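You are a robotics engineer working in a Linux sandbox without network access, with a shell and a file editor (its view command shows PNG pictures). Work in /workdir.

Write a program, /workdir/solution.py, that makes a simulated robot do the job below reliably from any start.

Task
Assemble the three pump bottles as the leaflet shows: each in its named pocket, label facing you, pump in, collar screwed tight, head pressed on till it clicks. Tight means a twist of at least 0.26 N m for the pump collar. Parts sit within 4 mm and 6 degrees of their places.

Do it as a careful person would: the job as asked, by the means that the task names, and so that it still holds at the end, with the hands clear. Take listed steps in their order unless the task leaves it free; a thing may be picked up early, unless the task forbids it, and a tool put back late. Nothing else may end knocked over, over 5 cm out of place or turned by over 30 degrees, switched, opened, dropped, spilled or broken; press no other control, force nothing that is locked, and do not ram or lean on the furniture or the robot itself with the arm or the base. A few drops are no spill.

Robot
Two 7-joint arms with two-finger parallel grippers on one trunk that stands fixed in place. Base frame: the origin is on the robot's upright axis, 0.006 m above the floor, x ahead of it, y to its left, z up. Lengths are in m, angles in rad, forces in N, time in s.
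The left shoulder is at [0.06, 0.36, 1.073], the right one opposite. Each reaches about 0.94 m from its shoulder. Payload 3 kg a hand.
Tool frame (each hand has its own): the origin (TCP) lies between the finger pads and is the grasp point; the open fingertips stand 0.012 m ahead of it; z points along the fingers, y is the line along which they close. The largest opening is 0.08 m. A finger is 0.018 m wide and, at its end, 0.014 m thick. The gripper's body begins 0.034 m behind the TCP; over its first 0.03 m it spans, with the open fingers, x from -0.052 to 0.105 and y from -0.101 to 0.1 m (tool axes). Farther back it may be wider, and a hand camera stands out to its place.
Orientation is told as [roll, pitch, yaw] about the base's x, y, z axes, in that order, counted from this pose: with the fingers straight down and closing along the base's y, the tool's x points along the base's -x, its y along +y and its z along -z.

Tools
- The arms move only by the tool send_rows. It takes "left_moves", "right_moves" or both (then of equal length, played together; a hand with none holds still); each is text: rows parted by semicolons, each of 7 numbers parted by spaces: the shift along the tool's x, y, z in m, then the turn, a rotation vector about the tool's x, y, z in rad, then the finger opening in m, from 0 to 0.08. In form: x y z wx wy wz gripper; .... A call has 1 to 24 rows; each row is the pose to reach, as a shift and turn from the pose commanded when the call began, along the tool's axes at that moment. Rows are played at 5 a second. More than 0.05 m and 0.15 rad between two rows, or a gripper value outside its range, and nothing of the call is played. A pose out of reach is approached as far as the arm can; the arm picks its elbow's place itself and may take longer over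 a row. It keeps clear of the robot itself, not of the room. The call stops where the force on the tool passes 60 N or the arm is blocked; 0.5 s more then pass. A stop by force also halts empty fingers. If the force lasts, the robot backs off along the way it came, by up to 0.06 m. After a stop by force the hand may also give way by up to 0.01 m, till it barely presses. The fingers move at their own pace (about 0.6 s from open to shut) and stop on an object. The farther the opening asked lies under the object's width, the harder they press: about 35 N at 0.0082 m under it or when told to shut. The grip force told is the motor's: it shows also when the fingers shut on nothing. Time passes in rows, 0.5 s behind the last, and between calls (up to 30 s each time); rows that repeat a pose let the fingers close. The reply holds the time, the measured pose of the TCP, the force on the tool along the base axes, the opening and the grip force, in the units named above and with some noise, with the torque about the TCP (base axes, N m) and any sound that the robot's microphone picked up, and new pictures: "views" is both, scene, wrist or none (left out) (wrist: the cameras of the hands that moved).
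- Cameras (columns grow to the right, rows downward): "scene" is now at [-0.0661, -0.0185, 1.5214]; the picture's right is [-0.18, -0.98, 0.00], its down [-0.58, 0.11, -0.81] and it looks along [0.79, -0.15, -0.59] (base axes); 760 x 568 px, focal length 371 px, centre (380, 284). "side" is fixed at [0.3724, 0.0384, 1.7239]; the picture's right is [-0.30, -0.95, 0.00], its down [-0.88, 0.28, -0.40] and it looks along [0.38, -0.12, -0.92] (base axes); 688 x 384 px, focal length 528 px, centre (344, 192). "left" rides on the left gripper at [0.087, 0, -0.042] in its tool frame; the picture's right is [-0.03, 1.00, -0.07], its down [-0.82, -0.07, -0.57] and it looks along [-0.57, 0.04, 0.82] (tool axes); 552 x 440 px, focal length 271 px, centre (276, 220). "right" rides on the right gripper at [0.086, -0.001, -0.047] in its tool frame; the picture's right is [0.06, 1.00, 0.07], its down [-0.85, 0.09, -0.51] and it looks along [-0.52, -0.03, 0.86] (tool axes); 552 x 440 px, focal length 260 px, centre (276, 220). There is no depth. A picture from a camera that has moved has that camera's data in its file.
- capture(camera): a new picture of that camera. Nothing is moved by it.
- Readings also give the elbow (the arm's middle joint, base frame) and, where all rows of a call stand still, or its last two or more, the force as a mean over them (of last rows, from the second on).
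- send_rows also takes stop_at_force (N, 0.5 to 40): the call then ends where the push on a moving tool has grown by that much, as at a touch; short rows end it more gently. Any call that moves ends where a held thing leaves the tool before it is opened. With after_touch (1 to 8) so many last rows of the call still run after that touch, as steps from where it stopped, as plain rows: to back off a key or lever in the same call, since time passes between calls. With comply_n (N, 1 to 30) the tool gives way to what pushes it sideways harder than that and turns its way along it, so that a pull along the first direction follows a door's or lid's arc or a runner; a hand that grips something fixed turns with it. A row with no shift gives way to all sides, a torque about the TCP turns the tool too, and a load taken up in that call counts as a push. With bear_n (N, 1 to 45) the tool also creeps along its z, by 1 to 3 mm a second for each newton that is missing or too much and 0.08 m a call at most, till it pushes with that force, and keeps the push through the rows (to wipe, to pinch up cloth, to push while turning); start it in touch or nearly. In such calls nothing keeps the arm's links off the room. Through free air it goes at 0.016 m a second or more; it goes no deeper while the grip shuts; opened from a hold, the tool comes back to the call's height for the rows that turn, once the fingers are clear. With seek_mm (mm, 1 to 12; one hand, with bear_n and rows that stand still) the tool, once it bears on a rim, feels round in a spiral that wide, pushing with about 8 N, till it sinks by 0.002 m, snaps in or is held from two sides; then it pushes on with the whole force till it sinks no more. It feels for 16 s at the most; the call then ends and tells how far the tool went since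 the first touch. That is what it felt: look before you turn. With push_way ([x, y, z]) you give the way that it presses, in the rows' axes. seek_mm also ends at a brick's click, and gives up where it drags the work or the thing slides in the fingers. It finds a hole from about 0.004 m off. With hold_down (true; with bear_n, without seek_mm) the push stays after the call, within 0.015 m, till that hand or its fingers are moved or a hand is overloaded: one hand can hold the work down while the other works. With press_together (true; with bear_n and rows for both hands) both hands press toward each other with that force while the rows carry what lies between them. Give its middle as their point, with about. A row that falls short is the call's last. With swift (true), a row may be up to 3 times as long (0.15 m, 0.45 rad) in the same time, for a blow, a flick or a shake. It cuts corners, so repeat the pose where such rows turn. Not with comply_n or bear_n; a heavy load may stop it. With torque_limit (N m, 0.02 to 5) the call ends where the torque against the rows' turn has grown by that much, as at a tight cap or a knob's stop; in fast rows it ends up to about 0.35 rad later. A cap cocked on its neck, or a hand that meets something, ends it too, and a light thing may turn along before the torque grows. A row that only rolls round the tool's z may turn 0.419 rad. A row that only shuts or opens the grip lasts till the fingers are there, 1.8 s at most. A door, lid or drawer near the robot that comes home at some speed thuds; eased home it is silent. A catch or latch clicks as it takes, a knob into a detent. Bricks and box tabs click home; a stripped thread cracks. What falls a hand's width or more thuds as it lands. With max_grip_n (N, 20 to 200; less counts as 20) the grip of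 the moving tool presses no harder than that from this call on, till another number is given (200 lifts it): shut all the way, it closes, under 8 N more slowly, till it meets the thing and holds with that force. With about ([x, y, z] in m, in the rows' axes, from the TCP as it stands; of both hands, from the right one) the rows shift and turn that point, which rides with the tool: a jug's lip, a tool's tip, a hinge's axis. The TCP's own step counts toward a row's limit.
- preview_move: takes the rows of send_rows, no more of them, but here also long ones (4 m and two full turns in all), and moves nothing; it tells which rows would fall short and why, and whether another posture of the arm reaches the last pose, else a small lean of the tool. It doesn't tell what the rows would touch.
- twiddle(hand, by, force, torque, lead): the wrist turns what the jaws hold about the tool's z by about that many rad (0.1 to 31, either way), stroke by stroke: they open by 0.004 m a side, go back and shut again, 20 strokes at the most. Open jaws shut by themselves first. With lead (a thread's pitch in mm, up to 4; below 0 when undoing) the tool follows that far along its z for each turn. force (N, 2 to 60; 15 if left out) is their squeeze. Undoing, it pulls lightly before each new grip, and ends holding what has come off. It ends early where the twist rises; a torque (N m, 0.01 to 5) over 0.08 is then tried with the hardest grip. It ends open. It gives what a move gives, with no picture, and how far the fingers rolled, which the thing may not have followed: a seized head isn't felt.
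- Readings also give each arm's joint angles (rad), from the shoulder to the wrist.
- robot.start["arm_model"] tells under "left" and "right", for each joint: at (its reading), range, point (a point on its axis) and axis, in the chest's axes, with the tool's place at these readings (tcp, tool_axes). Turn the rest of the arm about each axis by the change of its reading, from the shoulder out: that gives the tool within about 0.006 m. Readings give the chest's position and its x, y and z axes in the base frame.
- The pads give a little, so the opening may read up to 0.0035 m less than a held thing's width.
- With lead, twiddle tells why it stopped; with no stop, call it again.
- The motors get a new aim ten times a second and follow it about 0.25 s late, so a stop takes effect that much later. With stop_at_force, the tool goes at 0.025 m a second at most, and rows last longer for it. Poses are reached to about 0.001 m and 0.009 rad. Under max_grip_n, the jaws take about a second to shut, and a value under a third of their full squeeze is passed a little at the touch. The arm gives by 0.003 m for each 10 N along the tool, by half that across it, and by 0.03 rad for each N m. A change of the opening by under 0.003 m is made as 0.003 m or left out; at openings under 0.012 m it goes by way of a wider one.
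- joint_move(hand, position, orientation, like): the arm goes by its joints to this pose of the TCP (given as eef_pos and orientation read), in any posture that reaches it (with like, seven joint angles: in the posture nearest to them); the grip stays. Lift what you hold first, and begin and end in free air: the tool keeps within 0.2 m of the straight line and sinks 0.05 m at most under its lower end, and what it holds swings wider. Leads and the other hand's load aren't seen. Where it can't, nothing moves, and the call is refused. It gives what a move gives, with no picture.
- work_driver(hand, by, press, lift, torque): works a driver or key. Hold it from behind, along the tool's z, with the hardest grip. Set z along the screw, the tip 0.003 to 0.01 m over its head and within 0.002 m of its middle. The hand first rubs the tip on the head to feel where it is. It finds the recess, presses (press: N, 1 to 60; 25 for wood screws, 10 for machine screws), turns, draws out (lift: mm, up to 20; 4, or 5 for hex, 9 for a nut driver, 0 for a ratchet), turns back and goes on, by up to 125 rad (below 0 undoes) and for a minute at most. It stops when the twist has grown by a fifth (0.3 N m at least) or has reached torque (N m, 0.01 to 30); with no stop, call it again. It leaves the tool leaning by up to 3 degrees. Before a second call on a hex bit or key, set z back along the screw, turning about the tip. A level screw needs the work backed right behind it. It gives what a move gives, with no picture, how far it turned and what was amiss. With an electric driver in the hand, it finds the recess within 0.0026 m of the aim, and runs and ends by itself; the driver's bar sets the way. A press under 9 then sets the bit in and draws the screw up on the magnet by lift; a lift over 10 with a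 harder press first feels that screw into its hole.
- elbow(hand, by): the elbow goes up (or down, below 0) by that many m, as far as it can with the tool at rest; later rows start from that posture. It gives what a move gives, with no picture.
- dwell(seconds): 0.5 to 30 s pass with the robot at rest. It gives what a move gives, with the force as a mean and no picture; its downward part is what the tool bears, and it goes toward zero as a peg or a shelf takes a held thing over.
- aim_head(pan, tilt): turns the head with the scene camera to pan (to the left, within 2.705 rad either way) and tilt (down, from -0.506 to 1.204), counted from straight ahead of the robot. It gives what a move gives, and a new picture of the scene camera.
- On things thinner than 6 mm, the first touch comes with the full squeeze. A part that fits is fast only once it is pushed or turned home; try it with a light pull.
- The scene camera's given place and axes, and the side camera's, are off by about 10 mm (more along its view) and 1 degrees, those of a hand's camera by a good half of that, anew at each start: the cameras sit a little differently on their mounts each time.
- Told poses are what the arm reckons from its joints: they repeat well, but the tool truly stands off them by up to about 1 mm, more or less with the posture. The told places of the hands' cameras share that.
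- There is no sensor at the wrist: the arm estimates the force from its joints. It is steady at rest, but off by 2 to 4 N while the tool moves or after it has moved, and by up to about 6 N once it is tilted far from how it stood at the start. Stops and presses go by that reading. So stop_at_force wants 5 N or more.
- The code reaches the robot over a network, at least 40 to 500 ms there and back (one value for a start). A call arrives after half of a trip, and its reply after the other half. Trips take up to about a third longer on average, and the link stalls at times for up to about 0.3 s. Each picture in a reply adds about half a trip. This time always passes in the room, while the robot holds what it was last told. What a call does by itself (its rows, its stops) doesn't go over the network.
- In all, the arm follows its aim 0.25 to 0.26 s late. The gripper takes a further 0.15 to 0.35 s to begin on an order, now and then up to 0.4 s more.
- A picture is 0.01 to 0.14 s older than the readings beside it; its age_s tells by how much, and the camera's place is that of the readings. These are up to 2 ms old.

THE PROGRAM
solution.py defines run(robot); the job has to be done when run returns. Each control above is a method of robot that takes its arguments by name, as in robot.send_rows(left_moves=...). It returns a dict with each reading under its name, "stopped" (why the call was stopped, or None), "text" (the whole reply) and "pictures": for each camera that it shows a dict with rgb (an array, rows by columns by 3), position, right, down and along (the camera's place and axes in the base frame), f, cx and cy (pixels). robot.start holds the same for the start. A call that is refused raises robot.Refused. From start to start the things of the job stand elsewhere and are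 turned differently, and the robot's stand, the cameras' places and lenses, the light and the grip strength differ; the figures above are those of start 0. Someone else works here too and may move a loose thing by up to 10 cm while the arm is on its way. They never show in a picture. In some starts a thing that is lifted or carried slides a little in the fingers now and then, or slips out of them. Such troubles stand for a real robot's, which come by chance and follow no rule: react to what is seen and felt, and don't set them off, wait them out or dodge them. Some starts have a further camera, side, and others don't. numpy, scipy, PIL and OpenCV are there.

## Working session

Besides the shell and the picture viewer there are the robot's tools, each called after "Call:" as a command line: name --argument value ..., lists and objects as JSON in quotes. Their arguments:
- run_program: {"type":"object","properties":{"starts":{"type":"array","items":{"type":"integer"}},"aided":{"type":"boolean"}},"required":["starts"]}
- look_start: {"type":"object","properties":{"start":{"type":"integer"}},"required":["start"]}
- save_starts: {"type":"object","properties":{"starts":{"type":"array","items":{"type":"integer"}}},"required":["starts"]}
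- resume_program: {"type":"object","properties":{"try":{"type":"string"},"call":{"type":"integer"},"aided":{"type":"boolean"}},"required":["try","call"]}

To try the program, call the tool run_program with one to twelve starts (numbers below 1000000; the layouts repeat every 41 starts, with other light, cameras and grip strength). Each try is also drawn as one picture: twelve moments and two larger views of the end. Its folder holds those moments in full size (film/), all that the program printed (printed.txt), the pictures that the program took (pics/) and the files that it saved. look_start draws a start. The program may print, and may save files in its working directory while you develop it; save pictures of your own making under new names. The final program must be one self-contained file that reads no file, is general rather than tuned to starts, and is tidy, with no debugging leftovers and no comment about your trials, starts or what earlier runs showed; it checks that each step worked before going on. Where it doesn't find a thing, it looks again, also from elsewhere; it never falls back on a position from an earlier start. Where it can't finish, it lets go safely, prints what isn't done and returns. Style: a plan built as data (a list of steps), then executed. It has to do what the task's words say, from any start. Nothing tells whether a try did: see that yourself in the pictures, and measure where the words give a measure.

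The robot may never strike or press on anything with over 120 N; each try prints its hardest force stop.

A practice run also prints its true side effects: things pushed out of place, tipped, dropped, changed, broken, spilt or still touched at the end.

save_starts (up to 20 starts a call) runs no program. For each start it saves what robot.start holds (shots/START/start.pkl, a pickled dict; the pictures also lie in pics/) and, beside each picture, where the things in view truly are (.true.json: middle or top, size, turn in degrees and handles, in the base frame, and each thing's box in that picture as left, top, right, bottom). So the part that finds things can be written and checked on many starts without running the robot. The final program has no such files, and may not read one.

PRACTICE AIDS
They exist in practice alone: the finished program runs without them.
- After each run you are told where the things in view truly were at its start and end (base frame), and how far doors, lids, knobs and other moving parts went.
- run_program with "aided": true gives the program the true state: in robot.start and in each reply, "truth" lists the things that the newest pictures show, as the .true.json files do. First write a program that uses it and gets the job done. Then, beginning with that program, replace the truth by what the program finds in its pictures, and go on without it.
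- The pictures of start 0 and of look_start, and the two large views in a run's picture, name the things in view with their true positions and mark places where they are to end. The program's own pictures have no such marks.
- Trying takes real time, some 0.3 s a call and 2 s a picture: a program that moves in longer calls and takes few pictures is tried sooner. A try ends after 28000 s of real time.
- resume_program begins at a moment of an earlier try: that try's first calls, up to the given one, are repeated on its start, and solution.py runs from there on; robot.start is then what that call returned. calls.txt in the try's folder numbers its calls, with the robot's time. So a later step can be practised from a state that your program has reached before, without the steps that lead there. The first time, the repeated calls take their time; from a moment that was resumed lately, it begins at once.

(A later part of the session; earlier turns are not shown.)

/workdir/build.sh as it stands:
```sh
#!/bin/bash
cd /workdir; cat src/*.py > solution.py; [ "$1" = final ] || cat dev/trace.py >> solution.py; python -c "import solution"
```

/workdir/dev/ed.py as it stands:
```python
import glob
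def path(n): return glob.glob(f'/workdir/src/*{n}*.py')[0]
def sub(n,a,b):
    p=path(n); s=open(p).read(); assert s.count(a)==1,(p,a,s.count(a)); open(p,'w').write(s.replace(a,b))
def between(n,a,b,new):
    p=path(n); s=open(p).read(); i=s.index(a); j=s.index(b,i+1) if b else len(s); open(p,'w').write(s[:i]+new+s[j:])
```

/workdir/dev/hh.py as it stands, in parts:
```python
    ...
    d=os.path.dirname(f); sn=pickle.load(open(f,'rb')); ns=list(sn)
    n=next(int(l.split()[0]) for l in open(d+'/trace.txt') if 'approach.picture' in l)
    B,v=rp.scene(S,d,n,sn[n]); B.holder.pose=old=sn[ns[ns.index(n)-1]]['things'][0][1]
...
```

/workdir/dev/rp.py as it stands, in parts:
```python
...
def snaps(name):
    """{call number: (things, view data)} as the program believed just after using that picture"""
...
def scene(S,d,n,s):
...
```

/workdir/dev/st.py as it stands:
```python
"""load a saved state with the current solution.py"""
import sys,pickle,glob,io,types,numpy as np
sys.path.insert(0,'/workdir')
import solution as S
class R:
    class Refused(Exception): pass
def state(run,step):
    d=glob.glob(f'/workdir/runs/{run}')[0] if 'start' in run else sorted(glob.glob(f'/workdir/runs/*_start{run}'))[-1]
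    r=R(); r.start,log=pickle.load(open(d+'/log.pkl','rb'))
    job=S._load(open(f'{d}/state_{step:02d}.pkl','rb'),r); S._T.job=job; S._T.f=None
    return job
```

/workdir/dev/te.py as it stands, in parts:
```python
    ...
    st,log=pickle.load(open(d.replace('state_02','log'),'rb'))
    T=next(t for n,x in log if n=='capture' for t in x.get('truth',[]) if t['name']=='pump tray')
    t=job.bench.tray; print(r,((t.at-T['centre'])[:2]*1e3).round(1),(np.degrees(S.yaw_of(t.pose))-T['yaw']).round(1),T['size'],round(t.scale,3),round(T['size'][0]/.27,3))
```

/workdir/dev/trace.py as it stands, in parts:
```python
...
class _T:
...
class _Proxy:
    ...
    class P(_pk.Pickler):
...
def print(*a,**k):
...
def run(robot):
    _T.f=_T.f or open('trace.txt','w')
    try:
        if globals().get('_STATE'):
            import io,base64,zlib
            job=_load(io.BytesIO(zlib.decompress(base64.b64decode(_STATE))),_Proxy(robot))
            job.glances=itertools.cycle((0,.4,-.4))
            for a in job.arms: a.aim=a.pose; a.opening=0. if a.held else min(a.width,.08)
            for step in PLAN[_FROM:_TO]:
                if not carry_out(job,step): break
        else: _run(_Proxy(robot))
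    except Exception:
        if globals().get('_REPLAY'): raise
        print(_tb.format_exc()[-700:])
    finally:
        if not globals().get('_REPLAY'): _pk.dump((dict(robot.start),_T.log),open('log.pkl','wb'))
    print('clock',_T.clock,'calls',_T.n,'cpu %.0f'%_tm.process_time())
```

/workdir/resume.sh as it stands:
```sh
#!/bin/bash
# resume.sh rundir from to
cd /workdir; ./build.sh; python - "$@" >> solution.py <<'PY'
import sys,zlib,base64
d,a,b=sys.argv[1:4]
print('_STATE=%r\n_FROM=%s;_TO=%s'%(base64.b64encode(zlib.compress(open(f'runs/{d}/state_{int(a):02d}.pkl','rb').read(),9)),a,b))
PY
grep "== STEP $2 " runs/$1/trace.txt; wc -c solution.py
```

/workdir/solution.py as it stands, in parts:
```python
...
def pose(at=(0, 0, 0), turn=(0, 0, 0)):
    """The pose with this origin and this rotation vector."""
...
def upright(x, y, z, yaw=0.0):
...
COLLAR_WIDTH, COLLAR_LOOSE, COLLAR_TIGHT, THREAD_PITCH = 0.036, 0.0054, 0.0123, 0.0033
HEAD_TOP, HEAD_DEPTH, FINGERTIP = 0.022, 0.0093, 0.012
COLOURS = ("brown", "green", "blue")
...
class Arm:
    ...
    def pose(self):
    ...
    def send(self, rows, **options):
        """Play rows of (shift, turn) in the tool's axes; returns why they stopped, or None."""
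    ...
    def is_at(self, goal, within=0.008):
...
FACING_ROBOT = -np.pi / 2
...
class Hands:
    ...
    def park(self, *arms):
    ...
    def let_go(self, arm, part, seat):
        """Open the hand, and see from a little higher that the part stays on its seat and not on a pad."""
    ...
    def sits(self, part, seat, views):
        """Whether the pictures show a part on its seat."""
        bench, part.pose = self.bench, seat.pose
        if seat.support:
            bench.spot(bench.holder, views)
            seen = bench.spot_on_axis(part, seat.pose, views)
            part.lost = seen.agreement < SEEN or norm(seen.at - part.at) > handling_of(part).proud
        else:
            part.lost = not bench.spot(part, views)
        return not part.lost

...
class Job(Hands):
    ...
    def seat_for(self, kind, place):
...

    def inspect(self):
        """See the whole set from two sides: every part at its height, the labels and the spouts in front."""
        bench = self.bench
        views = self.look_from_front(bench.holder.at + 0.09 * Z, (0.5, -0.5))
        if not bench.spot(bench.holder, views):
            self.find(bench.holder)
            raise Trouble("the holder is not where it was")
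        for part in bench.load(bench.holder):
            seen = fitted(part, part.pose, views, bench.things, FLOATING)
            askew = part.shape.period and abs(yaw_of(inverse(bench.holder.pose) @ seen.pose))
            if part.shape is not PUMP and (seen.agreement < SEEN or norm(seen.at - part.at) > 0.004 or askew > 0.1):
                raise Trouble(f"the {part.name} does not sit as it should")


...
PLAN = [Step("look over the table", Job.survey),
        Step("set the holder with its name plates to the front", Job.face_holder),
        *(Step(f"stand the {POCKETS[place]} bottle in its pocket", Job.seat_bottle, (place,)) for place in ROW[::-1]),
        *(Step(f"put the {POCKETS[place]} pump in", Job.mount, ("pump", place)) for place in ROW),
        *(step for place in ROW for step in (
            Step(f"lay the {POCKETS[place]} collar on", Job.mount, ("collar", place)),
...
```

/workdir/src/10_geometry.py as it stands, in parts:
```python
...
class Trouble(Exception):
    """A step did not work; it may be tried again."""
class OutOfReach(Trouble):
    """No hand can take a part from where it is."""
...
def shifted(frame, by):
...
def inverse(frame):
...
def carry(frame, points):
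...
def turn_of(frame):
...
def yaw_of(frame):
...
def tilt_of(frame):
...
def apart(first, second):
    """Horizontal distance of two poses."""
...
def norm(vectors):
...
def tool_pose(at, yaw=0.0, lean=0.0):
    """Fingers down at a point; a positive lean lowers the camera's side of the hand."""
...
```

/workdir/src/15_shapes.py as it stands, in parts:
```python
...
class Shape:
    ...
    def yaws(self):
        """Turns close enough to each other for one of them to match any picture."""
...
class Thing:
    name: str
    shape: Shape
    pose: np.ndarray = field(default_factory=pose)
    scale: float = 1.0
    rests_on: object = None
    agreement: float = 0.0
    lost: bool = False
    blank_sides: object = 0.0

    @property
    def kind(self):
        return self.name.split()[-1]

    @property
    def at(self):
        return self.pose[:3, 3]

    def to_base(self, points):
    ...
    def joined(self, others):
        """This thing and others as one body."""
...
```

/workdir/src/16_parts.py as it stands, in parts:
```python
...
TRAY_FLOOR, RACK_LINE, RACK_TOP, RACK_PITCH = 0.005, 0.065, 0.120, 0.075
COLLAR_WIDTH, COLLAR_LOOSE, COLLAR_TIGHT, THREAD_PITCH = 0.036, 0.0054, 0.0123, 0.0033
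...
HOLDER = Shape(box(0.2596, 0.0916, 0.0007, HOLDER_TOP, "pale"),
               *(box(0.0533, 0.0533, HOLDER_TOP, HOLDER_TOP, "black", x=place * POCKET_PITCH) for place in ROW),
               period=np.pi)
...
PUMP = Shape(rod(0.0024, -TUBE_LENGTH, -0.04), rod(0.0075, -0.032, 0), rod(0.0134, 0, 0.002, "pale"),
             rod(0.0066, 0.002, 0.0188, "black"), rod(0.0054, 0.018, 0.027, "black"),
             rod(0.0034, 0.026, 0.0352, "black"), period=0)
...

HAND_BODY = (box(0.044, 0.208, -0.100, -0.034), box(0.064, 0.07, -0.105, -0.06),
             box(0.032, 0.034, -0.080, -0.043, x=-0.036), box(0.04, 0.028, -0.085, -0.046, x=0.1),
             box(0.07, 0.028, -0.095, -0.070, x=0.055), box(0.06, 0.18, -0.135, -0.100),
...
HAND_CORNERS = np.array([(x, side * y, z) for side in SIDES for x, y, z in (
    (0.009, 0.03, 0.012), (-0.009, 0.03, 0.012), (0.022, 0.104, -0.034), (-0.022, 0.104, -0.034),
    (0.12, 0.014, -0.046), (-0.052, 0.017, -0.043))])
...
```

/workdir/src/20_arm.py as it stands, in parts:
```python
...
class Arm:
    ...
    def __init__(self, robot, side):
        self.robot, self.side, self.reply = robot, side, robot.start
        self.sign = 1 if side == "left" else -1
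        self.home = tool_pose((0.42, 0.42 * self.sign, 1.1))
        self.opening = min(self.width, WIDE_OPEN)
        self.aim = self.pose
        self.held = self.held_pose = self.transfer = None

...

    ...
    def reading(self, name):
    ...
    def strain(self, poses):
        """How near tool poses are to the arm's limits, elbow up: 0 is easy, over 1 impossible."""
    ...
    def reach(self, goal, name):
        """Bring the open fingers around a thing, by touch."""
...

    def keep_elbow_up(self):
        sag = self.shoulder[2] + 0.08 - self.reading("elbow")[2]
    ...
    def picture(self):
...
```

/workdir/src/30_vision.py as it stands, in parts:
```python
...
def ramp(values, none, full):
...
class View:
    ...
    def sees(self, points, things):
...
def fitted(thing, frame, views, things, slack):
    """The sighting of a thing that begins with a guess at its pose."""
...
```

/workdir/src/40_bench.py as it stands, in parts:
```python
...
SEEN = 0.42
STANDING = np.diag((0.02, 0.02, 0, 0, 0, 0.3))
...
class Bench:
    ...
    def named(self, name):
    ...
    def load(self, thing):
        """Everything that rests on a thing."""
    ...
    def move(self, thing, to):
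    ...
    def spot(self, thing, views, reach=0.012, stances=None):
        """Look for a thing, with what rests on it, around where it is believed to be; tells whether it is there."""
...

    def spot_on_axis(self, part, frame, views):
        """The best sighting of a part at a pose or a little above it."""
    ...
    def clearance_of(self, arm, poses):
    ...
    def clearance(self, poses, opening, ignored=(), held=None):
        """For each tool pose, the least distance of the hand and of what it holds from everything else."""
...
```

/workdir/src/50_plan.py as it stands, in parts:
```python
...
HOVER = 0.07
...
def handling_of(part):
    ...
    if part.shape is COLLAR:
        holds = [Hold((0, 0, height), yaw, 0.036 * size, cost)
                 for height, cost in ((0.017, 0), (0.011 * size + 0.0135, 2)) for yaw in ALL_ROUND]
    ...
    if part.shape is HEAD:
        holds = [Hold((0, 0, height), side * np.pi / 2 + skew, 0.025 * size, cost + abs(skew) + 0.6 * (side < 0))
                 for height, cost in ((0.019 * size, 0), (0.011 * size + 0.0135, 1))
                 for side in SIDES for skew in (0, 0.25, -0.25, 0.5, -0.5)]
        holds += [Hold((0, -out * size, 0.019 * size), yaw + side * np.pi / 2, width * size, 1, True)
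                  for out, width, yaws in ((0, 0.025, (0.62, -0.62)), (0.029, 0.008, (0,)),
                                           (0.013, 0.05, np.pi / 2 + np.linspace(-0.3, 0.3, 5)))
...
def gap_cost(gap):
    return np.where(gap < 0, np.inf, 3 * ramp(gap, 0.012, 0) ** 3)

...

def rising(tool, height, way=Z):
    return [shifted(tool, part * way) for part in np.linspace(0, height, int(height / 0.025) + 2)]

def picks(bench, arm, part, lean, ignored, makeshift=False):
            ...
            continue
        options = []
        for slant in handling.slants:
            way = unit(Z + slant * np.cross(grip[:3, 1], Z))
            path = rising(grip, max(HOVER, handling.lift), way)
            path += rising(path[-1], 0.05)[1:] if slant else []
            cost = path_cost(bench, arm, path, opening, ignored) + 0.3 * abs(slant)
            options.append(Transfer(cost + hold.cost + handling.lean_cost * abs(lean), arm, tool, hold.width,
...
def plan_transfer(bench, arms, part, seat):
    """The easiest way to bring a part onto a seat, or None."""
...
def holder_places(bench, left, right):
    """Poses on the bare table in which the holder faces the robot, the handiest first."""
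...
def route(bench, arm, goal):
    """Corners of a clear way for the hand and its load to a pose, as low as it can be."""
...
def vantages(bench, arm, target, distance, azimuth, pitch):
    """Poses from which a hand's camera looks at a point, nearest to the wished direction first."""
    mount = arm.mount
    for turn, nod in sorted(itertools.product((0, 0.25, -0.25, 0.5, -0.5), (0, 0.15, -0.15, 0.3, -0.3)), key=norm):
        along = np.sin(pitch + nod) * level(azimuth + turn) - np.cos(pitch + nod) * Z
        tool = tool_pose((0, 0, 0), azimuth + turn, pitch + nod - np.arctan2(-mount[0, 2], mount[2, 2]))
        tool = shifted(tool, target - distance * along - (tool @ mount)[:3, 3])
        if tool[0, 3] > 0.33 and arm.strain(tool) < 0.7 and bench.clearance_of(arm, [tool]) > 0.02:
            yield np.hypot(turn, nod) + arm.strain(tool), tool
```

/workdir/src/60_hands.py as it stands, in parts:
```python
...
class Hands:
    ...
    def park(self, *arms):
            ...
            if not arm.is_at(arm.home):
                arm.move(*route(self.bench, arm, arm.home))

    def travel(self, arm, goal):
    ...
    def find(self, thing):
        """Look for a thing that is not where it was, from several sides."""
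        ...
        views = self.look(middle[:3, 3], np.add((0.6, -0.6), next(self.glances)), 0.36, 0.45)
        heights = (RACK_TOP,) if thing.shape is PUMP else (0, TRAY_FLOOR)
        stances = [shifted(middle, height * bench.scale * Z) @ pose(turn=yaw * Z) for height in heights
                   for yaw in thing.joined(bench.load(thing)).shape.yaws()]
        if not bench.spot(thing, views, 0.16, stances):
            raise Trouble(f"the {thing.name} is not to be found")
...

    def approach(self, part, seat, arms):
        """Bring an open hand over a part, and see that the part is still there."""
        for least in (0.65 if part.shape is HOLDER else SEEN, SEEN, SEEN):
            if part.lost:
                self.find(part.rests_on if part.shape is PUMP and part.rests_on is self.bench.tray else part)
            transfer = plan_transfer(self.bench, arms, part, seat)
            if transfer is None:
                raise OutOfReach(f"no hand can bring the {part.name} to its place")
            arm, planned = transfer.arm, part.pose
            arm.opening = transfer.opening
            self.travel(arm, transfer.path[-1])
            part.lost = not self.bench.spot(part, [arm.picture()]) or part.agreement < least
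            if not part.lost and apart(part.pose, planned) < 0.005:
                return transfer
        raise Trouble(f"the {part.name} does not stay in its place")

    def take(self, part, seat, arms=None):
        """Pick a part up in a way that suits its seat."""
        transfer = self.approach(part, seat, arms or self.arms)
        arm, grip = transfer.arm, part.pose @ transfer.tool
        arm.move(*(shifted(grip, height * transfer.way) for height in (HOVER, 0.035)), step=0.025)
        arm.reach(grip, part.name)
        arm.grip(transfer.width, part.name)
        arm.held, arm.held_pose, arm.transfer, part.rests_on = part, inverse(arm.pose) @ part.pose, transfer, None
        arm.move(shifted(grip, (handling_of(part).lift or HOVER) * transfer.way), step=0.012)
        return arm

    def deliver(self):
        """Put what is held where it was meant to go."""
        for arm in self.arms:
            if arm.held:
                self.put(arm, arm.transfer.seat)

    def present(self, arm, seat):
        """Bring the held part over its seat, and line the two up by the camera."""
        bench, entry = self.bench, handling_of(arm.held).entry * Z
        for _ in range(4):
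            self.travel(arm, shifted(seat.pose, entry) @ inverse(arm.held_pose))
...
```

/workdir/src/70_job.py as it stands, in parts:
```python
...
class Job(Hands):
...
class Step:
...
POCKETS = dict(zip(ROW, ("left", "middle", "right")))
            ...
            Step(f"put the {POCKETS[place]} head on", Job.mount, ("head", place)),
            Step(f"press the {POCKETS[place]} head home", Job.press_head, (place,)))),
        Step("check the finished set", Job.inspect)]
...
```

```bash
cd /workdir/dev; cat > ts.py <<'E'
import sys,time,numpy as np
from rp import *
from multiprocessing import Pool
S=load()
def one(name):
    d,sn=snaps(name); out=[]
    tr=open(d+'/trace.txt').read().split('\n')
    for i,l in enumerate(tr):
        if 'PIC' in l and 'approach.picture' in l and any(k in tr[i+1] for k in('pump','collar','head')):
            n=int(l.split()[0]); B,v=scene(S,d,n,sn[n]); nm=' '.join(tr[i+1].split()[1:3]); part=B.named(nm)
            T=sn[n]['truth']; tt=[t for t in T if t['name']=='pump tray']
            if not tt: continue
            tt=tt[0]; e=lambda:(((B.tray.at-tt['centre'])[:2]*1e3).round(1),round(np.degrees(S.yaw_of(B.tray.pose))-tt['yaw'],1))
            o=f'{name} {n} {nm[-4:]} part {tr[i+1].split("err")[1][:18]} before {e()}'
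            t0=time.time(); p0=B.tray.pose
            r=B.spot(B.tray,[v]); o+=f' joined {B.tray.agreement:.2f} {e()} {time.time()-t0:.1f}s'; B.move(B.tray,p0)
            s=S.fitted(B.tray,p0,[v],B.things,S.STANDING); B.tray.pose=s.pose; o+=f' alone {s.agreement:.2f} {e()}'
            out.append(o.replace('array','').replace('np.float64','').replace('(','').replace(')',''))
    return out
with Pool(4) as P:
    for o in P.map(one,sys.argv[1:]): print('\n'.join(o))
E
nproc; time python ts.py 210 211 212 206
```

```text
2
210 95 pump part  [ 0.  -0.7 -0.6]  before [ 3.4, -1.5], -0.2 joined 0.72 [ 3.4, -1.6], -0.1 0.3s alone 0.64 [-0.6, -1. ], -0.3
210 111 pump part  [-0.1 -0.9 -0.6]  before [ 3.4, -1.5], -0.2 joined 0.74 [ 3.6, -1.5], -0.2 0.2s alone 0.75 [-0.3, -1.1], -0.2
210 127 pump part  [-0.4 -0.3 -0.6]  before [ 3.4, -1.5], -0.2 joined 0.68 [ 3.5, -1.4], -0.2 0.2s alone 0.67 [-0.5, -0.6], -0.3
210 143 llar part  [ 0.4 -0.2 -0.5]  before [ 3.4, -1.5], -0.2 joined 0.76 [ 3.3, -1.8], -0.3 0.2s alone 0.63 [-0.5, -2.3], 0.1
210 208 llar part  [-0.1 -1.  -0.5]  before [ 2.4, -0.5], -0.2 joined 0.78 [ 3.4, -1. ], -0.5 0.2s alone 0.67 [ 1. , -2.2], 0.9
210 274 llar part  [-0.1 -0.8 -0.5]  before [ 0.4, -0.5], -0.2 joined 0.74 [ 3.9, -0.8], 0.8 0.1s alone 0.00 [ 0.5, -1.1], 0.7
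210 278 llar part  [-0.1 -0.6 -0.5]  before [-0.6, -0.5], -0.2 joined 0.70 [ 3.4, -0.6], 0.7 0.1s alone 0.00 [ 1.9, -0.2], 0.2
210 282 llar part  [-0.1 -0.6 -0.5]  before [-0.6, -0.5], -0.2 joined 0.64 [2.4, 0.1], 1.3 0.1s alone 0.39 [0.5, 0.1], -0.1
210 347 head part  [-1.3 -0.4 -0.9]  before [-0.6, -0.5], -0.2 joined 0.70 [ 1.1, -2.3], -1.5 0.1s alone 0.00 [-0.6, -0.5], -0.2
210 371 head part  [-0.7  0.  -0.9]  before [-0.6, -0.5], -0.2 joined 0.68 [3.9, 2.3], 2.5 0.1s alone 0.00 [ 4.3, -2.5], 2.0
210 396 head part  [-0.7 -0.7 -0.9]  before [-0.6, -0.5], -0.2 joined 0.73 [-0.6, -0.5], -0.2 0.1s alone 0.00 [-0.6, -0.5], -0.2
211 104 pump part  [ 0.4 -0.9  1. ]  before [ 0.6, -0.4], -0.3 joined 0.77 [ 0.5, -0.8], -0.3 0.6s alone 0.65 [ 0.8, -0.6], -0.4
211 122 pump part  [ 0.7 -0.9  1. ]  before [ 0.6, -0.4], -0.3 joined 0.78 [ 0.7, -0.6], -0.3 0.5s alone 0.68 [ 0.8, -0.2], -0.3
211 138 pump part  [ 0.9 -1.4  1. ]  before [ 0.6, -0.4], -0.3 joined 0.76 [ 0.8, -0.8], -0.2 0.4s alone 0.68 [ 1. , -0.7], -0.2
211 155 llar part  [-0.  -0.3 -0. ]  before [ 0.6, -0.4], -0.3 joined 0.72 [ 0.7, -0.7], -0.3 0.4s alone 0.82 [ 0.4, -0.2], -0.4
211 161 llar part  [ 0.1 -0.6 -0. ]  before [-3.4,  0.6], 0.7 joined 0.62 [ 0.3, -1.2], 0.4 0.4s alone 0.82 [ 0. , -0.7], 0.4
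211 167 llar part  [ 1.  -0.8 -0. ]  before [-5.4,  0.6], 0.7 joined 0.58 [ 0. , -1.1], 0.7 0.4s alone 0.81 [-0.1, -0.8], 0.1
211 174 llar part  [ 0.8  0.1 -0. ]  before [-8.4,  1.6], 0.7 joined 0.58 [ 0.7, -0.9], -0.2 0.4s alone 0.80 [-0.9, -0.2], 0.0
211 180 llar part  [ 0.5 -0.6 -0. ]  before [-10.4,   1.6], 0.7 joined 0.58 [ 0.4, -0.8], -0.3 0.3s alone 0.78 [-0.8, -0.1], -0.3
212 103 pump part  [-1.   0.5 -0.1]  before [-0.5,  0. ], -0.5 joined 0.76 [-0.6,  0.1], -0.4 0.4s alone 0.63 [-0.4,  0.2], -0.5
212 119 pump part  [-1.2  0.4 -0.1]  before [-0.5,  0. ], -0.5 joined 0.80 [-0.6,  0.3], -0.5 0.5s alone 0.66 [-0.3,  0.5], -0.5
212 135 pump part  [-0.8  1.1 -0.1]  before [-0.5,  0. ], -0.5 joined 0.73 [-0.7,  0.1], -0.5 0.3s alone 0.64 [-0.7,  0.5], -0.5
212 150 llar part  [-0.9  0.4 -0.3]  before [-0.5,  0. ], -0.5 joined 0.79 [-0.9, -0. ], -0.4 0.4s alone 0.30 [-0.8, -0. ], -0.4
212 276 llar part  [-1.   0.3 -0.3]  before [-0.5,  0. ], -0.5 joined 0.79 [-0.8,  0.1], -0.5 0.3s alone 0.28 [-0.5,  0.1], -0.2
212 366 llar part  [-0.5 -0.7 -0.3]  before [-0.5,  0. ], -0.5 joined 0.65 [-0.6,  0.1], -0.5 0.3s alone 0.35 [ 0.1, -0. ], -0.1
212 467 head part  [-0.2  0.2  0.3]  before [-0.5,  0. ], -0.5 joined 0.76 [-0.1,  0.7], -0.2 0.2s alone 0.83 [-0.3,  1.1], -0.4
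212 492 head part  [-0.5  0.6  0.3]  before [-0.5,  0. ], -0.5 joined 0.81 [-0.2, -0.5], -0.7 0.2s alone 0.57 [-0.6, -0.5], -0.5
212 516 head part  [-0.5 -0.2  0.3]  before [-0.5,  0. ], -0.5 joined 0.80 [-0.8, -0.4], -0.6 0.1s alone 0.63 [-1.,  0.], -0.4
206 110 pump part  [ 0.1  0.2 -0.4]  before [-0.8, -0.1], 0.4 joined 0.80 [-0.6,  0.3], 0.4 0.2s alone 0.69 [-0.3,  0.5], 0.4
206 124 pump part  [-0.  -0.4 -0.4]  before [-0.8, -0.1], 0.4 joined 0.77 [-1. , -0.1], 0.4 0.2s alone 0.66 [-0.6, -0. ], 0.5
206 138 pump part  [ 0.  -0.5 -0.4]  before [-0.8, -0.1], 0.4 joined 0.77 [-0.5, -0.3], 0.5 0.2s alone 0.65 [-0.2, -0.1], 0.3
206 153 llar part  [-0.4  0.2 -0.3]  before [-0.8, -0.1], 0.4 joined 0.77 [-0.6, -0.4], 0.4 0.2s alone 0.00 [-0.5, -0.8], 0.5
206 215 llar part  [-0.9  0.  -0.3]  before [-0.8, -0.1], 0.4 joined 0.80 [-0.7,  0. ], 0.4 0.2s alone 0.79 [-2. ,  0.3], 0.2
206 275 llar part  [-0.6  0.  -0.3]  before [-0.8, -0.1], 0.4 joined 0.76 [-0.8,  0.1], 0.4 0.1s alone 0.66 [-0.5,  0.6], 0.2
206 336 head part  [-0.4  0.   0.1]  before [-0.8, -0.1], 0.4 joined 0.78 [-0.9, -0.1], 0.4 0.1s alone 0.73 [-0.1,  0.5], 0.0
206 362 head part  [-0.4  0.6  0.1]  before [-0.8, -0.1], 0.4 joined 0.82 [-0.8, -0. ], 0.4 0.1s alone 0.82 [-2.1, -0.3], 0.1
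206 390 head part  [-0.4  1.   0.1]  before [-0.8, -0.1], 0.4 joined 0.82 [-0.8,  0.2], 0.5 0.1s alone 0.75 [-0.8,  0.9], 0.4
real	1m4.800s
user	1m53.344s
sys	0m0.514s
```

```bash
cd /workdir/dev; cat mv.py; cat base.py; cat > e24.py <<'E'
from ed import *
# parking
sub('20','''        self.home = tool_pose((0.42, 0.42 * self.sign, 1.1))
''','''        self.home, self.gate = (tool_pose((ahead, 0.42 * self.sign, 1.1)) for ahead in (0.42, 0.56))
''')
sub('20','''    def keep_elbow_up(self):''','''    def fold(self):
        """Go home from the gate by the joints, so that the elbow does not swing out to the side."""
        in_one_plane = self.reading("joint angles") * (0, 1, 0, 1, 0, 1, 0)
        try:
            self.reply = self.robot.joint_move(hand=self.side, position=self.home[:3, 3].tolist(),
                                               orientation=[0.0, 0.0, 0.0], like=in_one_plane.tolist())
        except self.robot.Refused:
            self.move(self.home, step=0.01)
        self.aim = self.pose

    def keep_elbow_up(self):''')
sub('60','''                arm.move(*route(self.bench, arm, arm.home))
''','''                arm.move(*route(self.bench, arm, arm.gate))
                arm.fold()
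''')
# sideways limit
sub('50','''    """Poses from which a hand's camera looks at a point, nearest to the wished direction first."""
    mount = arm.mount
''','''    """Poses from which a hand's camera looks at a point, nearest to the wished direction first.

    The hand does not go far to the side of the work, where a wall may stand.
    """
    mount, farthest = arm.mount, max(0.57, *(arm.sign * thing.at[1] + 0.14 for thing in bench.things))
''')
sub('50','''        if tool[0, 3] > 0.33 and arm.strain(tool) < 0.7 and bench.clearance_of(arm, [tool]) > 0.02:''',
'''        inside = tool[0, 3] > 0.33 and (arm.sign * carry(tool, HAND_CORNERS)[:, 1]).max() < farthest
        if inside and arm.strain(tool) < 0.7 and bench.clearance_of(arm, [tool]) > 0.02:''')
# finer slanted paths
sub('50','''def rising(tool, height, way=Z):
    return [shifted(tool, part * way) for part in np.linspace(0, height, int(height / 0.025) + 2)]''',
'''def rising(tool, height, way=Z, step=0.025):
    return [shifted(tool, part * way) for part in np.linspace(0, height, int(height / step) + 2)]''')
sub('50','''            path = rising(grip, max(HOVER, handling.lift), way)
''','''            path = rising(grip, max(HOVER, handling.lift), way, 0.004 if slant else 0.025)
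''')
sub('50','''3 * ramp(gap, 0.012, 0) ** 3)''','''3 * ramp(gap, 0.012, 0) ** 3 + 3 * ramp(gap, 0.003, 0))''')
sub('50','''        options = []
        for slant''','''        options, doubt = [], 2 * sum(norm(turn_of(inverse(tool) @ failed)) < 0.25 for failed in part.failed_grips)
        for slant''')
sub('50','''ignored) + 0.3 * abs(slant)''','''ignored) + 0.3 * abs(slant) + doubt''')
sub('15','''    blank_sides: object = 0.0
''','''    blank_sides: object = 0.0
    failed_grips: tuple = ()
''')
sub('40','''    def spot_on_axis(''','''    def refresh_tray(self, view):
        """Take the places of the rack and of the parts near the hand anew from a close picture."""
        things = [thing for thing in self.load(self.tray) if apart(thing.pose, view.tool) < 0.1]
        rack = self.tray.to_base([(x, RACK_LINE - 0.021, RACK_TOP + 0.001) for x in np.linspace(-0.1, 0.1, 9)])
        for thing in things + [self.tray] * bool(view.sees(rack, self.things).mean() > 0.4):
            seen = fitted(thing, thing.pose, [view], self.things, STANDING)
            if seen.agreement > 0.6:
                thing.pose = seen.pose

    def spot_on_axis(''')
between('60','    def approach(','    def deliver','''    def approach(self, part, seat, arms):
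        """Bring an open hand over a part, and see that the part is still there and the way to it clear."""
        bench = self.bench
        for least in (0.65 if part.shape is HOLDER else SEEN, SEEN, SEEN, SEEN):
            if part.lost:
                self.find(part.rests_on if part.shape is PUMP and part.rests_on is bench.tray else part)
            transfer = plan_transfer(bench, arms, part, seat)
            if transfer is None:
                raise OutOfReach(f"no hand can bring the {part.name} to its place")
            arm, planned = transfer.arm, part.pose
            arm.opening = transfer.opening
            self.travel(arm, transfer.path[-1])
            view = arm.picture()
            if part.rests_on is bench.tray:
                bench.refresh_tray(view)
            part.lost = not bench.spot(part, [view]) or part.agreement < least
            gaps = bench.clearance(part.pose @ inverse(planned) @ transfer.path, arm.opening, (part,))
            if not part.lost and apart(part.pose, planned) < 0.005 and gaps.min() >= 0:
                return transfer
        raise Trouble(f"the {part.name} does not stay in its place")

    def take(self, part, seat, arms=None):
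        """Pick a part up in a way that suits its seat."""
        transfer = self.approach(part, seat, arms or self.arms)
        arm, grip = transfer.arm, part.pose @ transfer.tool
        try:
            arm.move(shifted(grip, HOVER * transfer.way), step=0.025)
            arm.reach(grip, part.name)
            arm.grip(transfer.width, part.name)
        except Trouble:
            part.failed_grips += (transfer.tool,)
            raise
        arm.held, arm.held_pose, arm.transfer, part.rests_on = part, inverse(arm.pose) @ part.pose, transfer, None
        arm.move(shifted(grip, (handling_of(part).lift or HOVER) * transfer.way), step=0.012)
        return arm

''')
E
python e24.py; cd ..; ./build.sh
```

```text
from st import *
import time,collections
rng=np.random.default_rng(int(sys.argv[2])); kind=sys.argv[1]
def cases(kind,n=6):
  for d in sorted(glob.glob('/workdir/runs/02[1-4]*')):
    for step in {'head':(14,18),'collar':(8,12)}[kind]:
        try: J=state(d.split('/')[-1],step)
        except Exception as e: continue
        B=J.bench; parts=[t for t in B.things if t.kind==kind and t.rests_on is B.tray]
        if not parts: continue
        for k in range(n):
            p=parts[k%len(parts)]; old=p.pose
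            others=np.vstack([t.to_base(t.shape.points) for t in B.things if t is not p]); others=others[others[:,2]<B.table+.03]
            while 1:
                p.pose=S.shifted(old,rng.uniform(.05,.1)*S.level(rng.uniform(0,6.3)))@S.pose(turn=rng.uniform(-.5,.5)*S.Z*(kind=='head'))
                P=p.to_base(p.shape.points)
                if (abs(B.tray.to_own(P)[:,:2])<(.127,.107)).all() and S.norm((others[:,None]-P[::3])[...,:2]).min()>.008: break
            yield d[-12:],J,p,J.seat_for(kind,S.ROW[3-len(parts)])
            p.pose=old
if __name__=='__main__':
  C=collections.Counter()
  for n,J,p,seat in cases(kind,int(sys.argv[3])):
    B=J.bench; t0=time.time(); t=S.plan_transfer(B,J.arms,p,seat)
    r='direct' if t else 'relay' if any(1 for l in S.LEANS for a in J.arms for _ in S.picks(B,a,p,l,(p,),True)) else 'nopick'
    if r=='relay' and not S.plan_stopover(B,J.arms,p,seat): r='norelay'
    if r in('nopick','norelay') and kind=='collar':
        g=S.rake_goal(B,J.arms,p,seat)
        r='nogoal' if g is None else 'rake' if S.plan_rake(B,J.right,S.inverse(S.tool_pose((0,0,.0175))),p,g) else 'norake'
    C[r]+=1
    if r[:2]=='no': print(n,r,B.tray.to_own(p.at)[:2].round(3),round(np.degrees(S.yaw_of(S.inverse(B.tray.pose)@p.pose))) if kind=='head' else sum(t.kind==kind and t.rests_on is B.tray for t in B.things),'%.0fs'%(time.time()-t0),flush=True)
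  print(C)
import numpy as np, pickle
from scipy.spatial.transform import Rotation as Rot
R0=np.diag([-1.,1.,-1.])
def rpy2R(o): return Rot.from_euler('xyz',o).as_matrix()@R0
def R2rpy(R): return Rot.from_matrix(R@R0.T).as_euler('xyz')
class Bot:
    def __init__(s,robot):
        s.r=robot; s.last=robot.start
        s.p={h:np.array(s.last[h+'_eef_pos'],float) for h in('left','right')}
        s.R={h:rpy2R(s.last[h+'_orientation']) for h in('left','right')}
        s.g={h:min(.08,s.last[h+'_width']) for h in('left','right')}
    def pos(s,h): return np.array(s.last[h+'_eef_pos'])
    def rot(s,h): return rpy2R(s.last[h+'_orientation'])
    def rows(s,h,poses):
        out=[]
        for p,R,g in poses:
            d=s.R[h].T@(p-s.p[h]); w=Rot.from_matrix(s.R[h].T@R).as_rotvec()
            out.append(' '.join('%.5f'%v for v in [*d,*w,g]))
        return '; '.join(out)
    def go(s,h,p=None,R=None,g=None,step=.04,turn=.14,hold=0,views='none',**kw):
        p=s.p[h] if p is None else np.array(p,float); R=s.R[h] if R is None else R; g=s.g[h] if g is None else g
        p0,Ra=s.p[h].copy(),s.R[h].copy()
        w=Rot.from_matrix(Ra.T@R).as_rotvec()
        n=max(1,int(np.ceil(max(np.linalg.norm(p-p0)/step,np.linalg.norm(w)/turn))))
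        P=[(p0+(p-p0)*k/n,Ra@Rot.from_rotvec(w*k/n).as_matrix(),g) for k in range(1,n+1)]+[(p,R,g)]*hold
        while P:
            c,P=P[:20],P[20:]
            s.last=s.r.send_rows(**{h+'_moves':s.rows(h,c)},views=views if not P else 'none',**kw)
            s.p[h],s.R[h],s.g[h]=c[-1]
            if s.last['stopped']:
                s.p[h],s.R[h]=s.pos(h),s.rot(h); break
        return s.last
def brief(r,h,tag=''):
    known=('clock','left_','right_','chest','head pan','left joints','right joints')
    extra=[l for l in r['text'].split('\n') if not l.startswith(known)]
    print(tag,r['clock'],r[h+'_eef_pos'],r[h+'_orientation'],'F',r[h+'_ft_force'],'M',r[h+'_moment'],'w',r[h+'_width'],r[h+'_finger_force'],*[e[:250] if "by as much" not in e else "TOUCH" for e in extra])
def truth(robot,name=None,show=False):
    T={}
    for c in('side',):
        for t in robot.capture(camera=c)['truth']: T[(t['name'],tuple(t['centre']))]=t
    T=[t for t in T.values() if name is None or name in t['name']]
    if show:
        for t in T: print('  T',t['name'][:12],t['centre'],t['yaw'],t['tilt'],t['foot_top_z'])
    return T
def Y(a): return rpy2R([0,0,a])
def U(a): return np.array([np.cos(a),np.sin(a),0])
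Z=np.array([0,0,1.])
def cam_in_tool(robot,h):
    s=robot.start; c=s['pictures'][h]; R=rpy2R(s[h+'_orientation']); p=np.array(s[h+'_eef_pos'])
    return R.T@(c['position']-p), R.T@np.stack([c['right'],c['down'],c['along']],1)
def YL(a,l): return rpy2R([0,-l,a])
def sync(b,h,r): b.last=r; b.p[h]=b.pos(h); b.R[h]=b.rot(h); b.g[h]=min(.08,r[h+'_width']); return r
```

```bash
cd /workdir/dev; cat > e25.py <<'E'
from ed import *
sub('60','''            part.lost = seen.agreement < SEEN or norm(seen.at - part.at) > handling_of(part).proud
''','''            part.lost = seen.agreement < SEEN or norm(seen.at - part.at) > handling_of(part).proud
            part.pose = part.pose if part.lost else upright(*part.at, yaw_of(seen.pose))
''')
sub('70','''    def inspect(self):''','''    def aim_spout(self, place):
        """Turn a head on its stem, if its spout does not point to the front."""
        bench, head, seat = self.bench, self.chosen["head", place], self.seat_for("head", place)
        for _ in range(3):
            askew = yaw_of(inverse(seat.pose) @ head.pose)
            if abs(askew) < 0.05:
                return
            tool = head.pose @ tool_pose(0.019 * bench.scale * Z, -FACING_ROBOT)
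            arm = min(self.arms, key=lambda arm: arm.strain(tool) + 0.3 * arm.is_at(arm.home))
            arm.opening = HEAD_WIDTH * bench.scale + 0.012
            self.travel(arm, shifted(tool, 0.04 * Z))
            arm.reach(tool, head.name)
            arm.grip(HEAD_WIDTH * bench.scale, head.name)
            arm.send([(0 * Z, share * askew * Z) for share in np.linspace(0, 1.4, 8)], torque_limit=0.3)
            self.let_go(arm, head, seat)
        raise Trouble("the spout does not turn to the front")

    def inspect(self):''')
sub('16','''HEAD_TOP, HEAD_DEPTH, FINGERTIP = 0.022, 0.0093, 0.012''','''HEAD_WIDTH, HEAD_TOP, HEAD_DEPTH, FINGERTIP = 0.025, 0.022, 0.0093, 0.012''')
E
python e25.py; cd ..; python - <<'E'
s=open('dev/trace.py').read()
s=s.replace("for a in job.arms: a.aim=a.pose;","for a in job.arms: a.gate=tool_pose((.56,.42*a.sign,1.1)); a.aim=a.pose;")
s=s.replace("            for step in PLAN[_FROM:_TO]:","            if globals().get('_EXTRA'): _T.job=job; _EXTRA(job)\n            for step in PLAN[_FROM:_TO]:")
open('dev/trace.py','w').write(s)
E
./resume.sh 027_start212 18 18; cat >> solution.py <<'E'
def _EXTRA(job):
    for place,a in((0,-4.0),(-1,-4.5)):
        h=job.chosen['head',place]; h.pose=h.pose@pose(turn=np.radians(a)*Z)
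        try: job.aim_spout(place)
        except Trouble as t: print(t)
    job.park(*job.arms); print([a.reading('joint angles') for a in job.arms])
E
```

```text
== STEP 18 put the right head on after call 514
115942 solution.py
```

Call:
resume_program --try "027_start212" --call 514 --aided true

```text
start 212: the program ran to its end; ended at 912 s after 20 calls; force stops 0; side effects: none; picture: runs/028_start212/film.png
truly, at the start (base frame, m): stone bottle holder middle [0.817, 0.133, 0.75], turned 87.0 degrees; brown shampoo bottle middle [0.731, 0.455, 0.798], turned -34.0 degrees; pump with dip tube middle [0.832, -0.102, 0.821], turned 150.0 degrees; green conditioner bottle middle [0.641, 0.398, 0.798], turned -1.0 degrees; pump with dip tube middle [0.822, -0.181, 0.821], turned 145.0 degrees; blue body wash bottle middle [0.613, 0.543, 0.798], turned -111.0 degrees; pump with dip tube middle [0.812, -0.26, 0.821], turned 119.0 degrees; pump collar middle [0.745, -0.087, 0.746], turned 49.0 degrees; pump head middle [0.675, -0.084, 0.748], turned -177.0 degrees; pump collar middle [0.731, -0.15, 0.746], turned -78.0 degrees; pump head middle [0.665, -0.153, 0.748], turned 149.0 degrees; pump collar middle [0.734, -0.274, 0.746], turned 60.0 degrees; pump head middle [0.664, -0.231, 0.748], turned 13.0 degrees; bottle tray middle [0.683, 0.464, 0.739], turned -82.0 degrees; pump tray middle [0.753, -0.172, 0.795], turned -97.0 degrees
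truly, at the end (base frame, m): stone bottle holder middle [0.632, 0.151, 0.75], turned -83.0 degrees; brown shampoo bottle middle [0.621, 0.24, 0.804], turned -81.0 degrees; pump with dip tube middle [0.643, 0.063, 0.827], turned 161.0 degrees; green conditioner bottle middle [0.632, 0.151, 0.804], turned -82.0 degrees; pump with dip tube middle [0.622, 0.24, 0.827], turned -151.0 degrees; blue body wash bottle middle [0.643, 0.063, 0.804], turned -83.0 degrees; pump with dip tube middle [0.632, 0.151, 0.827], turned 178.0 degrees; pump collar middle [0.632, 0.151, 0.862], turned 33.0 degrees; pump head middle [0.608, 0.238, 0.906], turned -81.0 degrees; pump collar middle [0.621, 0.24, 0.862], turned -86.0 degrees; pump head middle [0.665, -0.153, 0.748], turned 149.0 degrees; pump collar middle [0.643, 0.063, 0.862], turned 6.0 degrees; pump head middle [0.619, 0.15, 0.906], turned -84.0 degrees
[array([-0.19 , -0.595,  0.021,  2.566,  0.014,  1.171, -0.176]), array([-0.188, -0.593,  0.019,  2.564,  0.009,  1.171, -0.176])]
clock 912.3 calls 20 cpu 2
```

```bash
cd /workdir; cut -c1-190 runs/028_start212/trace.txt
```

```text
1 874.2 r aim_spout.travel.move [0.6318, 0.1522, 0.9542] [0.0, 0.003, 0.056] F [1.5, 0.6, 0.3] M -0.1 w 0.0389 0
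2 876.8 r aim_spout.reach.feel [0.631, 0.1517, 0.9144] [0.0, 0.003, 0.056] F [0.7, 0.6, 1.1] M -0.06 w 0.0389 0
3 878.2 r aim_spout.grip [0.6311, 0.1516, 0.9146] [0.0, 0.003, 0.047] F [0.1, 0.6, 1.7] M 0.1 w 0.0255 34
4 881.0 r aim_spout [0.6312, 0.1515, 0.9146] [0.0, 0.004, 0.108] F [-0.3, 0.6, 0.6] M 0.02 w 0.0255 34 stopped in row 6 (right hand): the torque grew by the amount asked; the commanded pose 
5 882.4 r aim_spout.let_go.release [0.6312, 0.1515, 0.9145] [0.0, 0.004, 0.108] F [-0.4, 0.8, 0.5] M 0.01 w 0.0515 0
6 883.5 r aim_spout.let_go.move [0.6311, 0.1514, 0.9326] [0.0, 0.004, 0.108] F [0.5, -0.3, -0.7] M 0.01 w 0.0515 0
7 PIC right aim_spout.let_go.picture
   spot holder True 0.72 moved [-0.1  0.1  0. ] 0.0 err [-0.8  0.7  0.5] yaw -0 tilt 0/0 0.3s
   axis second head 0.69 [-0.  -0.2  0.7] -0.7 err [-0.3  0.1  0.3] yaw 0 tilt 0/0
8 885.8 r aim_spout.let_go.move [0.631, 0.1519, 0.985] [0.0, 0.004, 0.108] F [0.9, -0.2, -1.6] M -0.21 w 0.0515 0
9 890.4 r travel.park.move [0.5603, -0.4197, 1.0991] [0.002, -0.003, 0.005] F [-0.4, 1.0, 1.3] M -0.15 w 0.0515 0
10 893.1 r travel.park.fold [0.4204, -0.421, 1.1002] [-0.002, 0.002, 0.0] F [-0.5, 2.1, 1.1] M -0.09 w 0.0515 0
11 896.2 l aim_spout.travel.move [0.6204, 0.241, 0.9544] [0.002, 0.0, 0.042] F [-1.0, -0.9, 1.5] M 0.06 w 0.0389 0
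12 899.6 l aim_spout.reach.feel [0.6203, 0.2403, 0.9144] [0.002, 0.0, 0.042] F [0.1, -0.7, -0.6] M 0.33 w 0.0389 0
13 900.8 l aim_spout.grip [0.6203, 0.2403, 0.9142] [0.002, 0.0, 0.042] F [0.1, -0.9, -0.5] M 0.33 w 0.0255 34
14 903.6 l aim_spout [0.6201, 0.2402, 0.9141] [0.0, 0.0, 0.15] F [-1.6, 0.3, 0.0] M 0.2 w 0.0255 34
15 905.0 l aim_spout.let_go.release [0.6201, 0.2402, 0.9141] [0.0, 0.0, 0.152] F [-1.8, -0.2, -0.1] M 0.25 w 0.0515 0
16 906.2 l aim_spout.let_go.move [0.6199, 0.2404, 0.9317] [0.0, 0.0, 0.152] F [-0.1, 0.1, -0.4] M -0.16 w 0.0515 0
17 PIC left aim_spout.let_go.picture
   spot holder True 0.68 moved [ 0.8 -0.2  0. ] -0.3 err [0.  0.5 0.5] yaw -0 tilt 0/0 0.3s
   axis first head 0.67 [-0.   0.3  1.2] 1.5 err [0.3 0.7 0.8] yaw -1 tilt 0/0
18 908.4 l aim_spout.let_go.move [0.6202, 0.2406, 0.9839] [-0.002, 0.0, 0.152] F [-0.6, -1.2, 0.5] M -0.09 w 0.0515 0
19 910.4 l park.move [0.5604, 0.42, 1.1004] [-0.002, 0.0, -0.002] F [0.3, -1.8, -0.6] M 0.04 w 0.0515 0
20 912.3 l park.fold [0.4201, 0.4199, 1.1002] [-0.002, 0.0, 0.0] F [0.0, 0.2, -0.4] M -0.01 w 0.0515 0
!! [array([-0.19 , -0.595,  0.021,  2.566,  0.014,  1.171, -0.176]), array([-0.188, -0.593,  0.019,  2.564,  0.009,  1.171, -0.176])]
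!! clock 912.3 calls 20 cpu 2
```

```bash
cd /workdir/dev; cat > e26.py <<'E'
from ed import *
between('70','    def aim_spout','    def inspect','''    def aim_spout(self, place):
        """Turn a head on its stem, if its spout does not point to the front."""
        head, seat, size = self.chosen["head", place], self.seat_for("head", place), self.bench.scale
        tool = tool_pose(HEAD_GRIP * size * Z, -FACING_ROBOT)
        for _ in range(3):
            if abs(yaw_of(inverse(seat.pose) @ head.pose)) < 0.05:
                return
            arm = min(self.arms, key=lambda arm: arm.strain(seat.pose @ tool) + 0.3 * arm.is_at(arm.home))
            arm.opening = HEAD_WIDTH * size + 0.012
            self.travel(arm, shifted(head.pose @ tool, 0.04 * Z))
            arm.reach(head.pose @ tool, head.name)
            arm.grip(HEAD_WIDTH * size, head.name)
            arm.move(seat.pose @ tool)
            self.let_go(arm, head, seat)
        raise Trouble("the spout does not turn to the front")

''')
sub('16','''HEAD_WIDTH, HEAD_TOP, HEAD_DEPTH, FINGERTIP = 0.025, 0.022, 0.0093, 0.012''','''HEAD_WIDTH, HEAD_GRIP, HEAD_TOP, HEAD_DEPTH = 0.025, 0.019, 0.022, 0.0093
FINGERTIP = 0.012''')
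sub('70','''Job.press_head, (place,)))),''','''Job.press_head, (place,)),
            Step(f"point the {POCKETS[place]} spout to the front", Job.aim_spout, (place,)))),''')
sub('50','yaw, 0.036 * size, cost)','yaw, COLLAR_WIDTH * size, cost)')
sub('50','skew, 0.025 * size, cost + abs(skew) + 0.6 * (side < 0))','skew, HEAD_WIDTH * size, cost + abs(skew) + (side < 0))')
sub('50','((0.019 * size, 0),','((HEAD_GRIP * size, 0),')
sub('50','-out * size, 0.019 * size)','-out * size, HEAD_GRIP * size)')
sub('50','((0, 0.025, (0.62','((0, HEAD_WIDTH, (0.62')
sub('16','''
HAND_BODY =''','''
# The turns by which parts lie when they have been tipped over.
TIPPED = {"head": [0.46 * X]}

HAND_BODY =''')
sub('60','''        heights = (RACK_TOP,) if thing.shape is PUMP else (0, TRAY_FLOOR)
        stances = [shifted(middle, height * bench.scale * Z) @ pose(turn=yaw * Z) for height in heights
                   for yaw in thing.joined(bench.load(thing)).shape.yaws()]
        if not bench.spot(thing, views, 0.16, stances):''','''        if not bench.spot(thing, views, 0.16, bench.stances(thing, middle)):''')
sub('40','''    def refresh_tray(''','''    def stances(self, thing, middle):
        """The poses in which a thing can rest on the table or on a tray, at a spot."""
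        stances = []
        for tip in (0 * X, *TIPPED.get(thing.kind, ())):
            lowest = carry(pose(turn=tip), thing.shape.points)[:, 2].min() * tip.any()
            stances += [middle @ upright(0, 0, (floor - lowest) * self.scale, yaw) @ pose(turn=tip)
                        for floor in (0, TRAY_FLOOR) for yaw in thing.joined(self.load(thing)).shape.yaws()]
        return stances

    def refresh_tray(''')
E
python e26.py; cd ..; ./build.sh; cd dev; cat > c2.py <<'E'
from rp import *
import time
S=load(); d,sn=snaps('211')
for ns in((161,),(167,),(174,180)):
    B,v=scene(S,d,ns[0],sn[ns[0]]); V=[scene(S,d,n,sn[n])[1] for n in ns]; h=B.named('third head')
    print(B.spot(h,V),h.agreement,h.at); t=time.time()
    print(B.spot(h,V,.16,B.stances(h,S.upright(*h.at[:2],B.table))),h.agreement,h.to_base((0,-.01275,.011)),np.degrees([S.yaw_of(h.pose),S.tilt_of(h.pose)]),[(t['centre'],t['yaw']) for t in sn[ns[0]]['truth'] if t['tilt']>5],time.time()-t)
E
python c2.py; cat > c3.py <<'E'
from st import *
import time
for r in '206 210 211 212 213'.split():
    J=state('027_start'+r,8); B=J.bench; t0=time.time(); o=[]
    for p in B.things:
        if p.kind in('collar','head'):
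            t=S.plan_transfer(B,J.arms,p,J.seat_for(p.kind,0))
            o.append('none' if not t else '%.1f/%.0f'%(t.cost,1e3*B.clearance(t.path,t.opening,(p,)).min()))
    t1=time.time(); J=state('027_start'+r,1); S.holder_places(J.bench,*J.arms); print(r,o,'%.1f %.1f'%(t1-t0,time.time()-t1))
E
python c3.py
```

```text
False 0.41063454420832224 [ 0.6247 -0.0043  0.7527]
False 0.41063454420832224 [ 0.6361 -0.0095  0.7634] [65.247  0.   ] [([0.644, -0.01, 0.761], 66.0)] 4.696326017379761
False 0.3624869723011836 [ 0.6247 -0.0043  0.7527]
False 0.37437833355462674 [ 0.6361 -0.0095  0.7634] [65.247  0.   ] [([0.647, -0.01, 0.761], 66.0)] 4.4814229011535645
True 0.48597234044625476 [ 0.6406 -0.0054  0.7527]
True 0.764926098183845 [ 0.7047 -0.1844  0.7586] [-22.4253   0.    ] [([0.65, -0.011, 0.761], 66.0)] 9.622332334518433
206 ['0.7/7', '1.9/4', '0.2/7', '0.2/8', '4.6/2', '0.0/14'] 7.3 14.4
210 ['1.2/8', '5.5/2', '1.2/8', '3.0/2', '0.5/8', '2.6/3'] 12.8 14.7
211 ['5.0/1', '6.2/1', '5.0/1', '0.3/14', '4.6/2', '1.2/4'] 18.7 8.7
212 ['0.3/7', '0.2/7', '1.1/6', '3.9/2', '1.2/5', '5.7/2'] 17.5 19.3
213 ['1.1/7', '1.7/3', '0.5/10', '0.5/11', '0.2/10', '1.2/5'] 12.2 15.9
```

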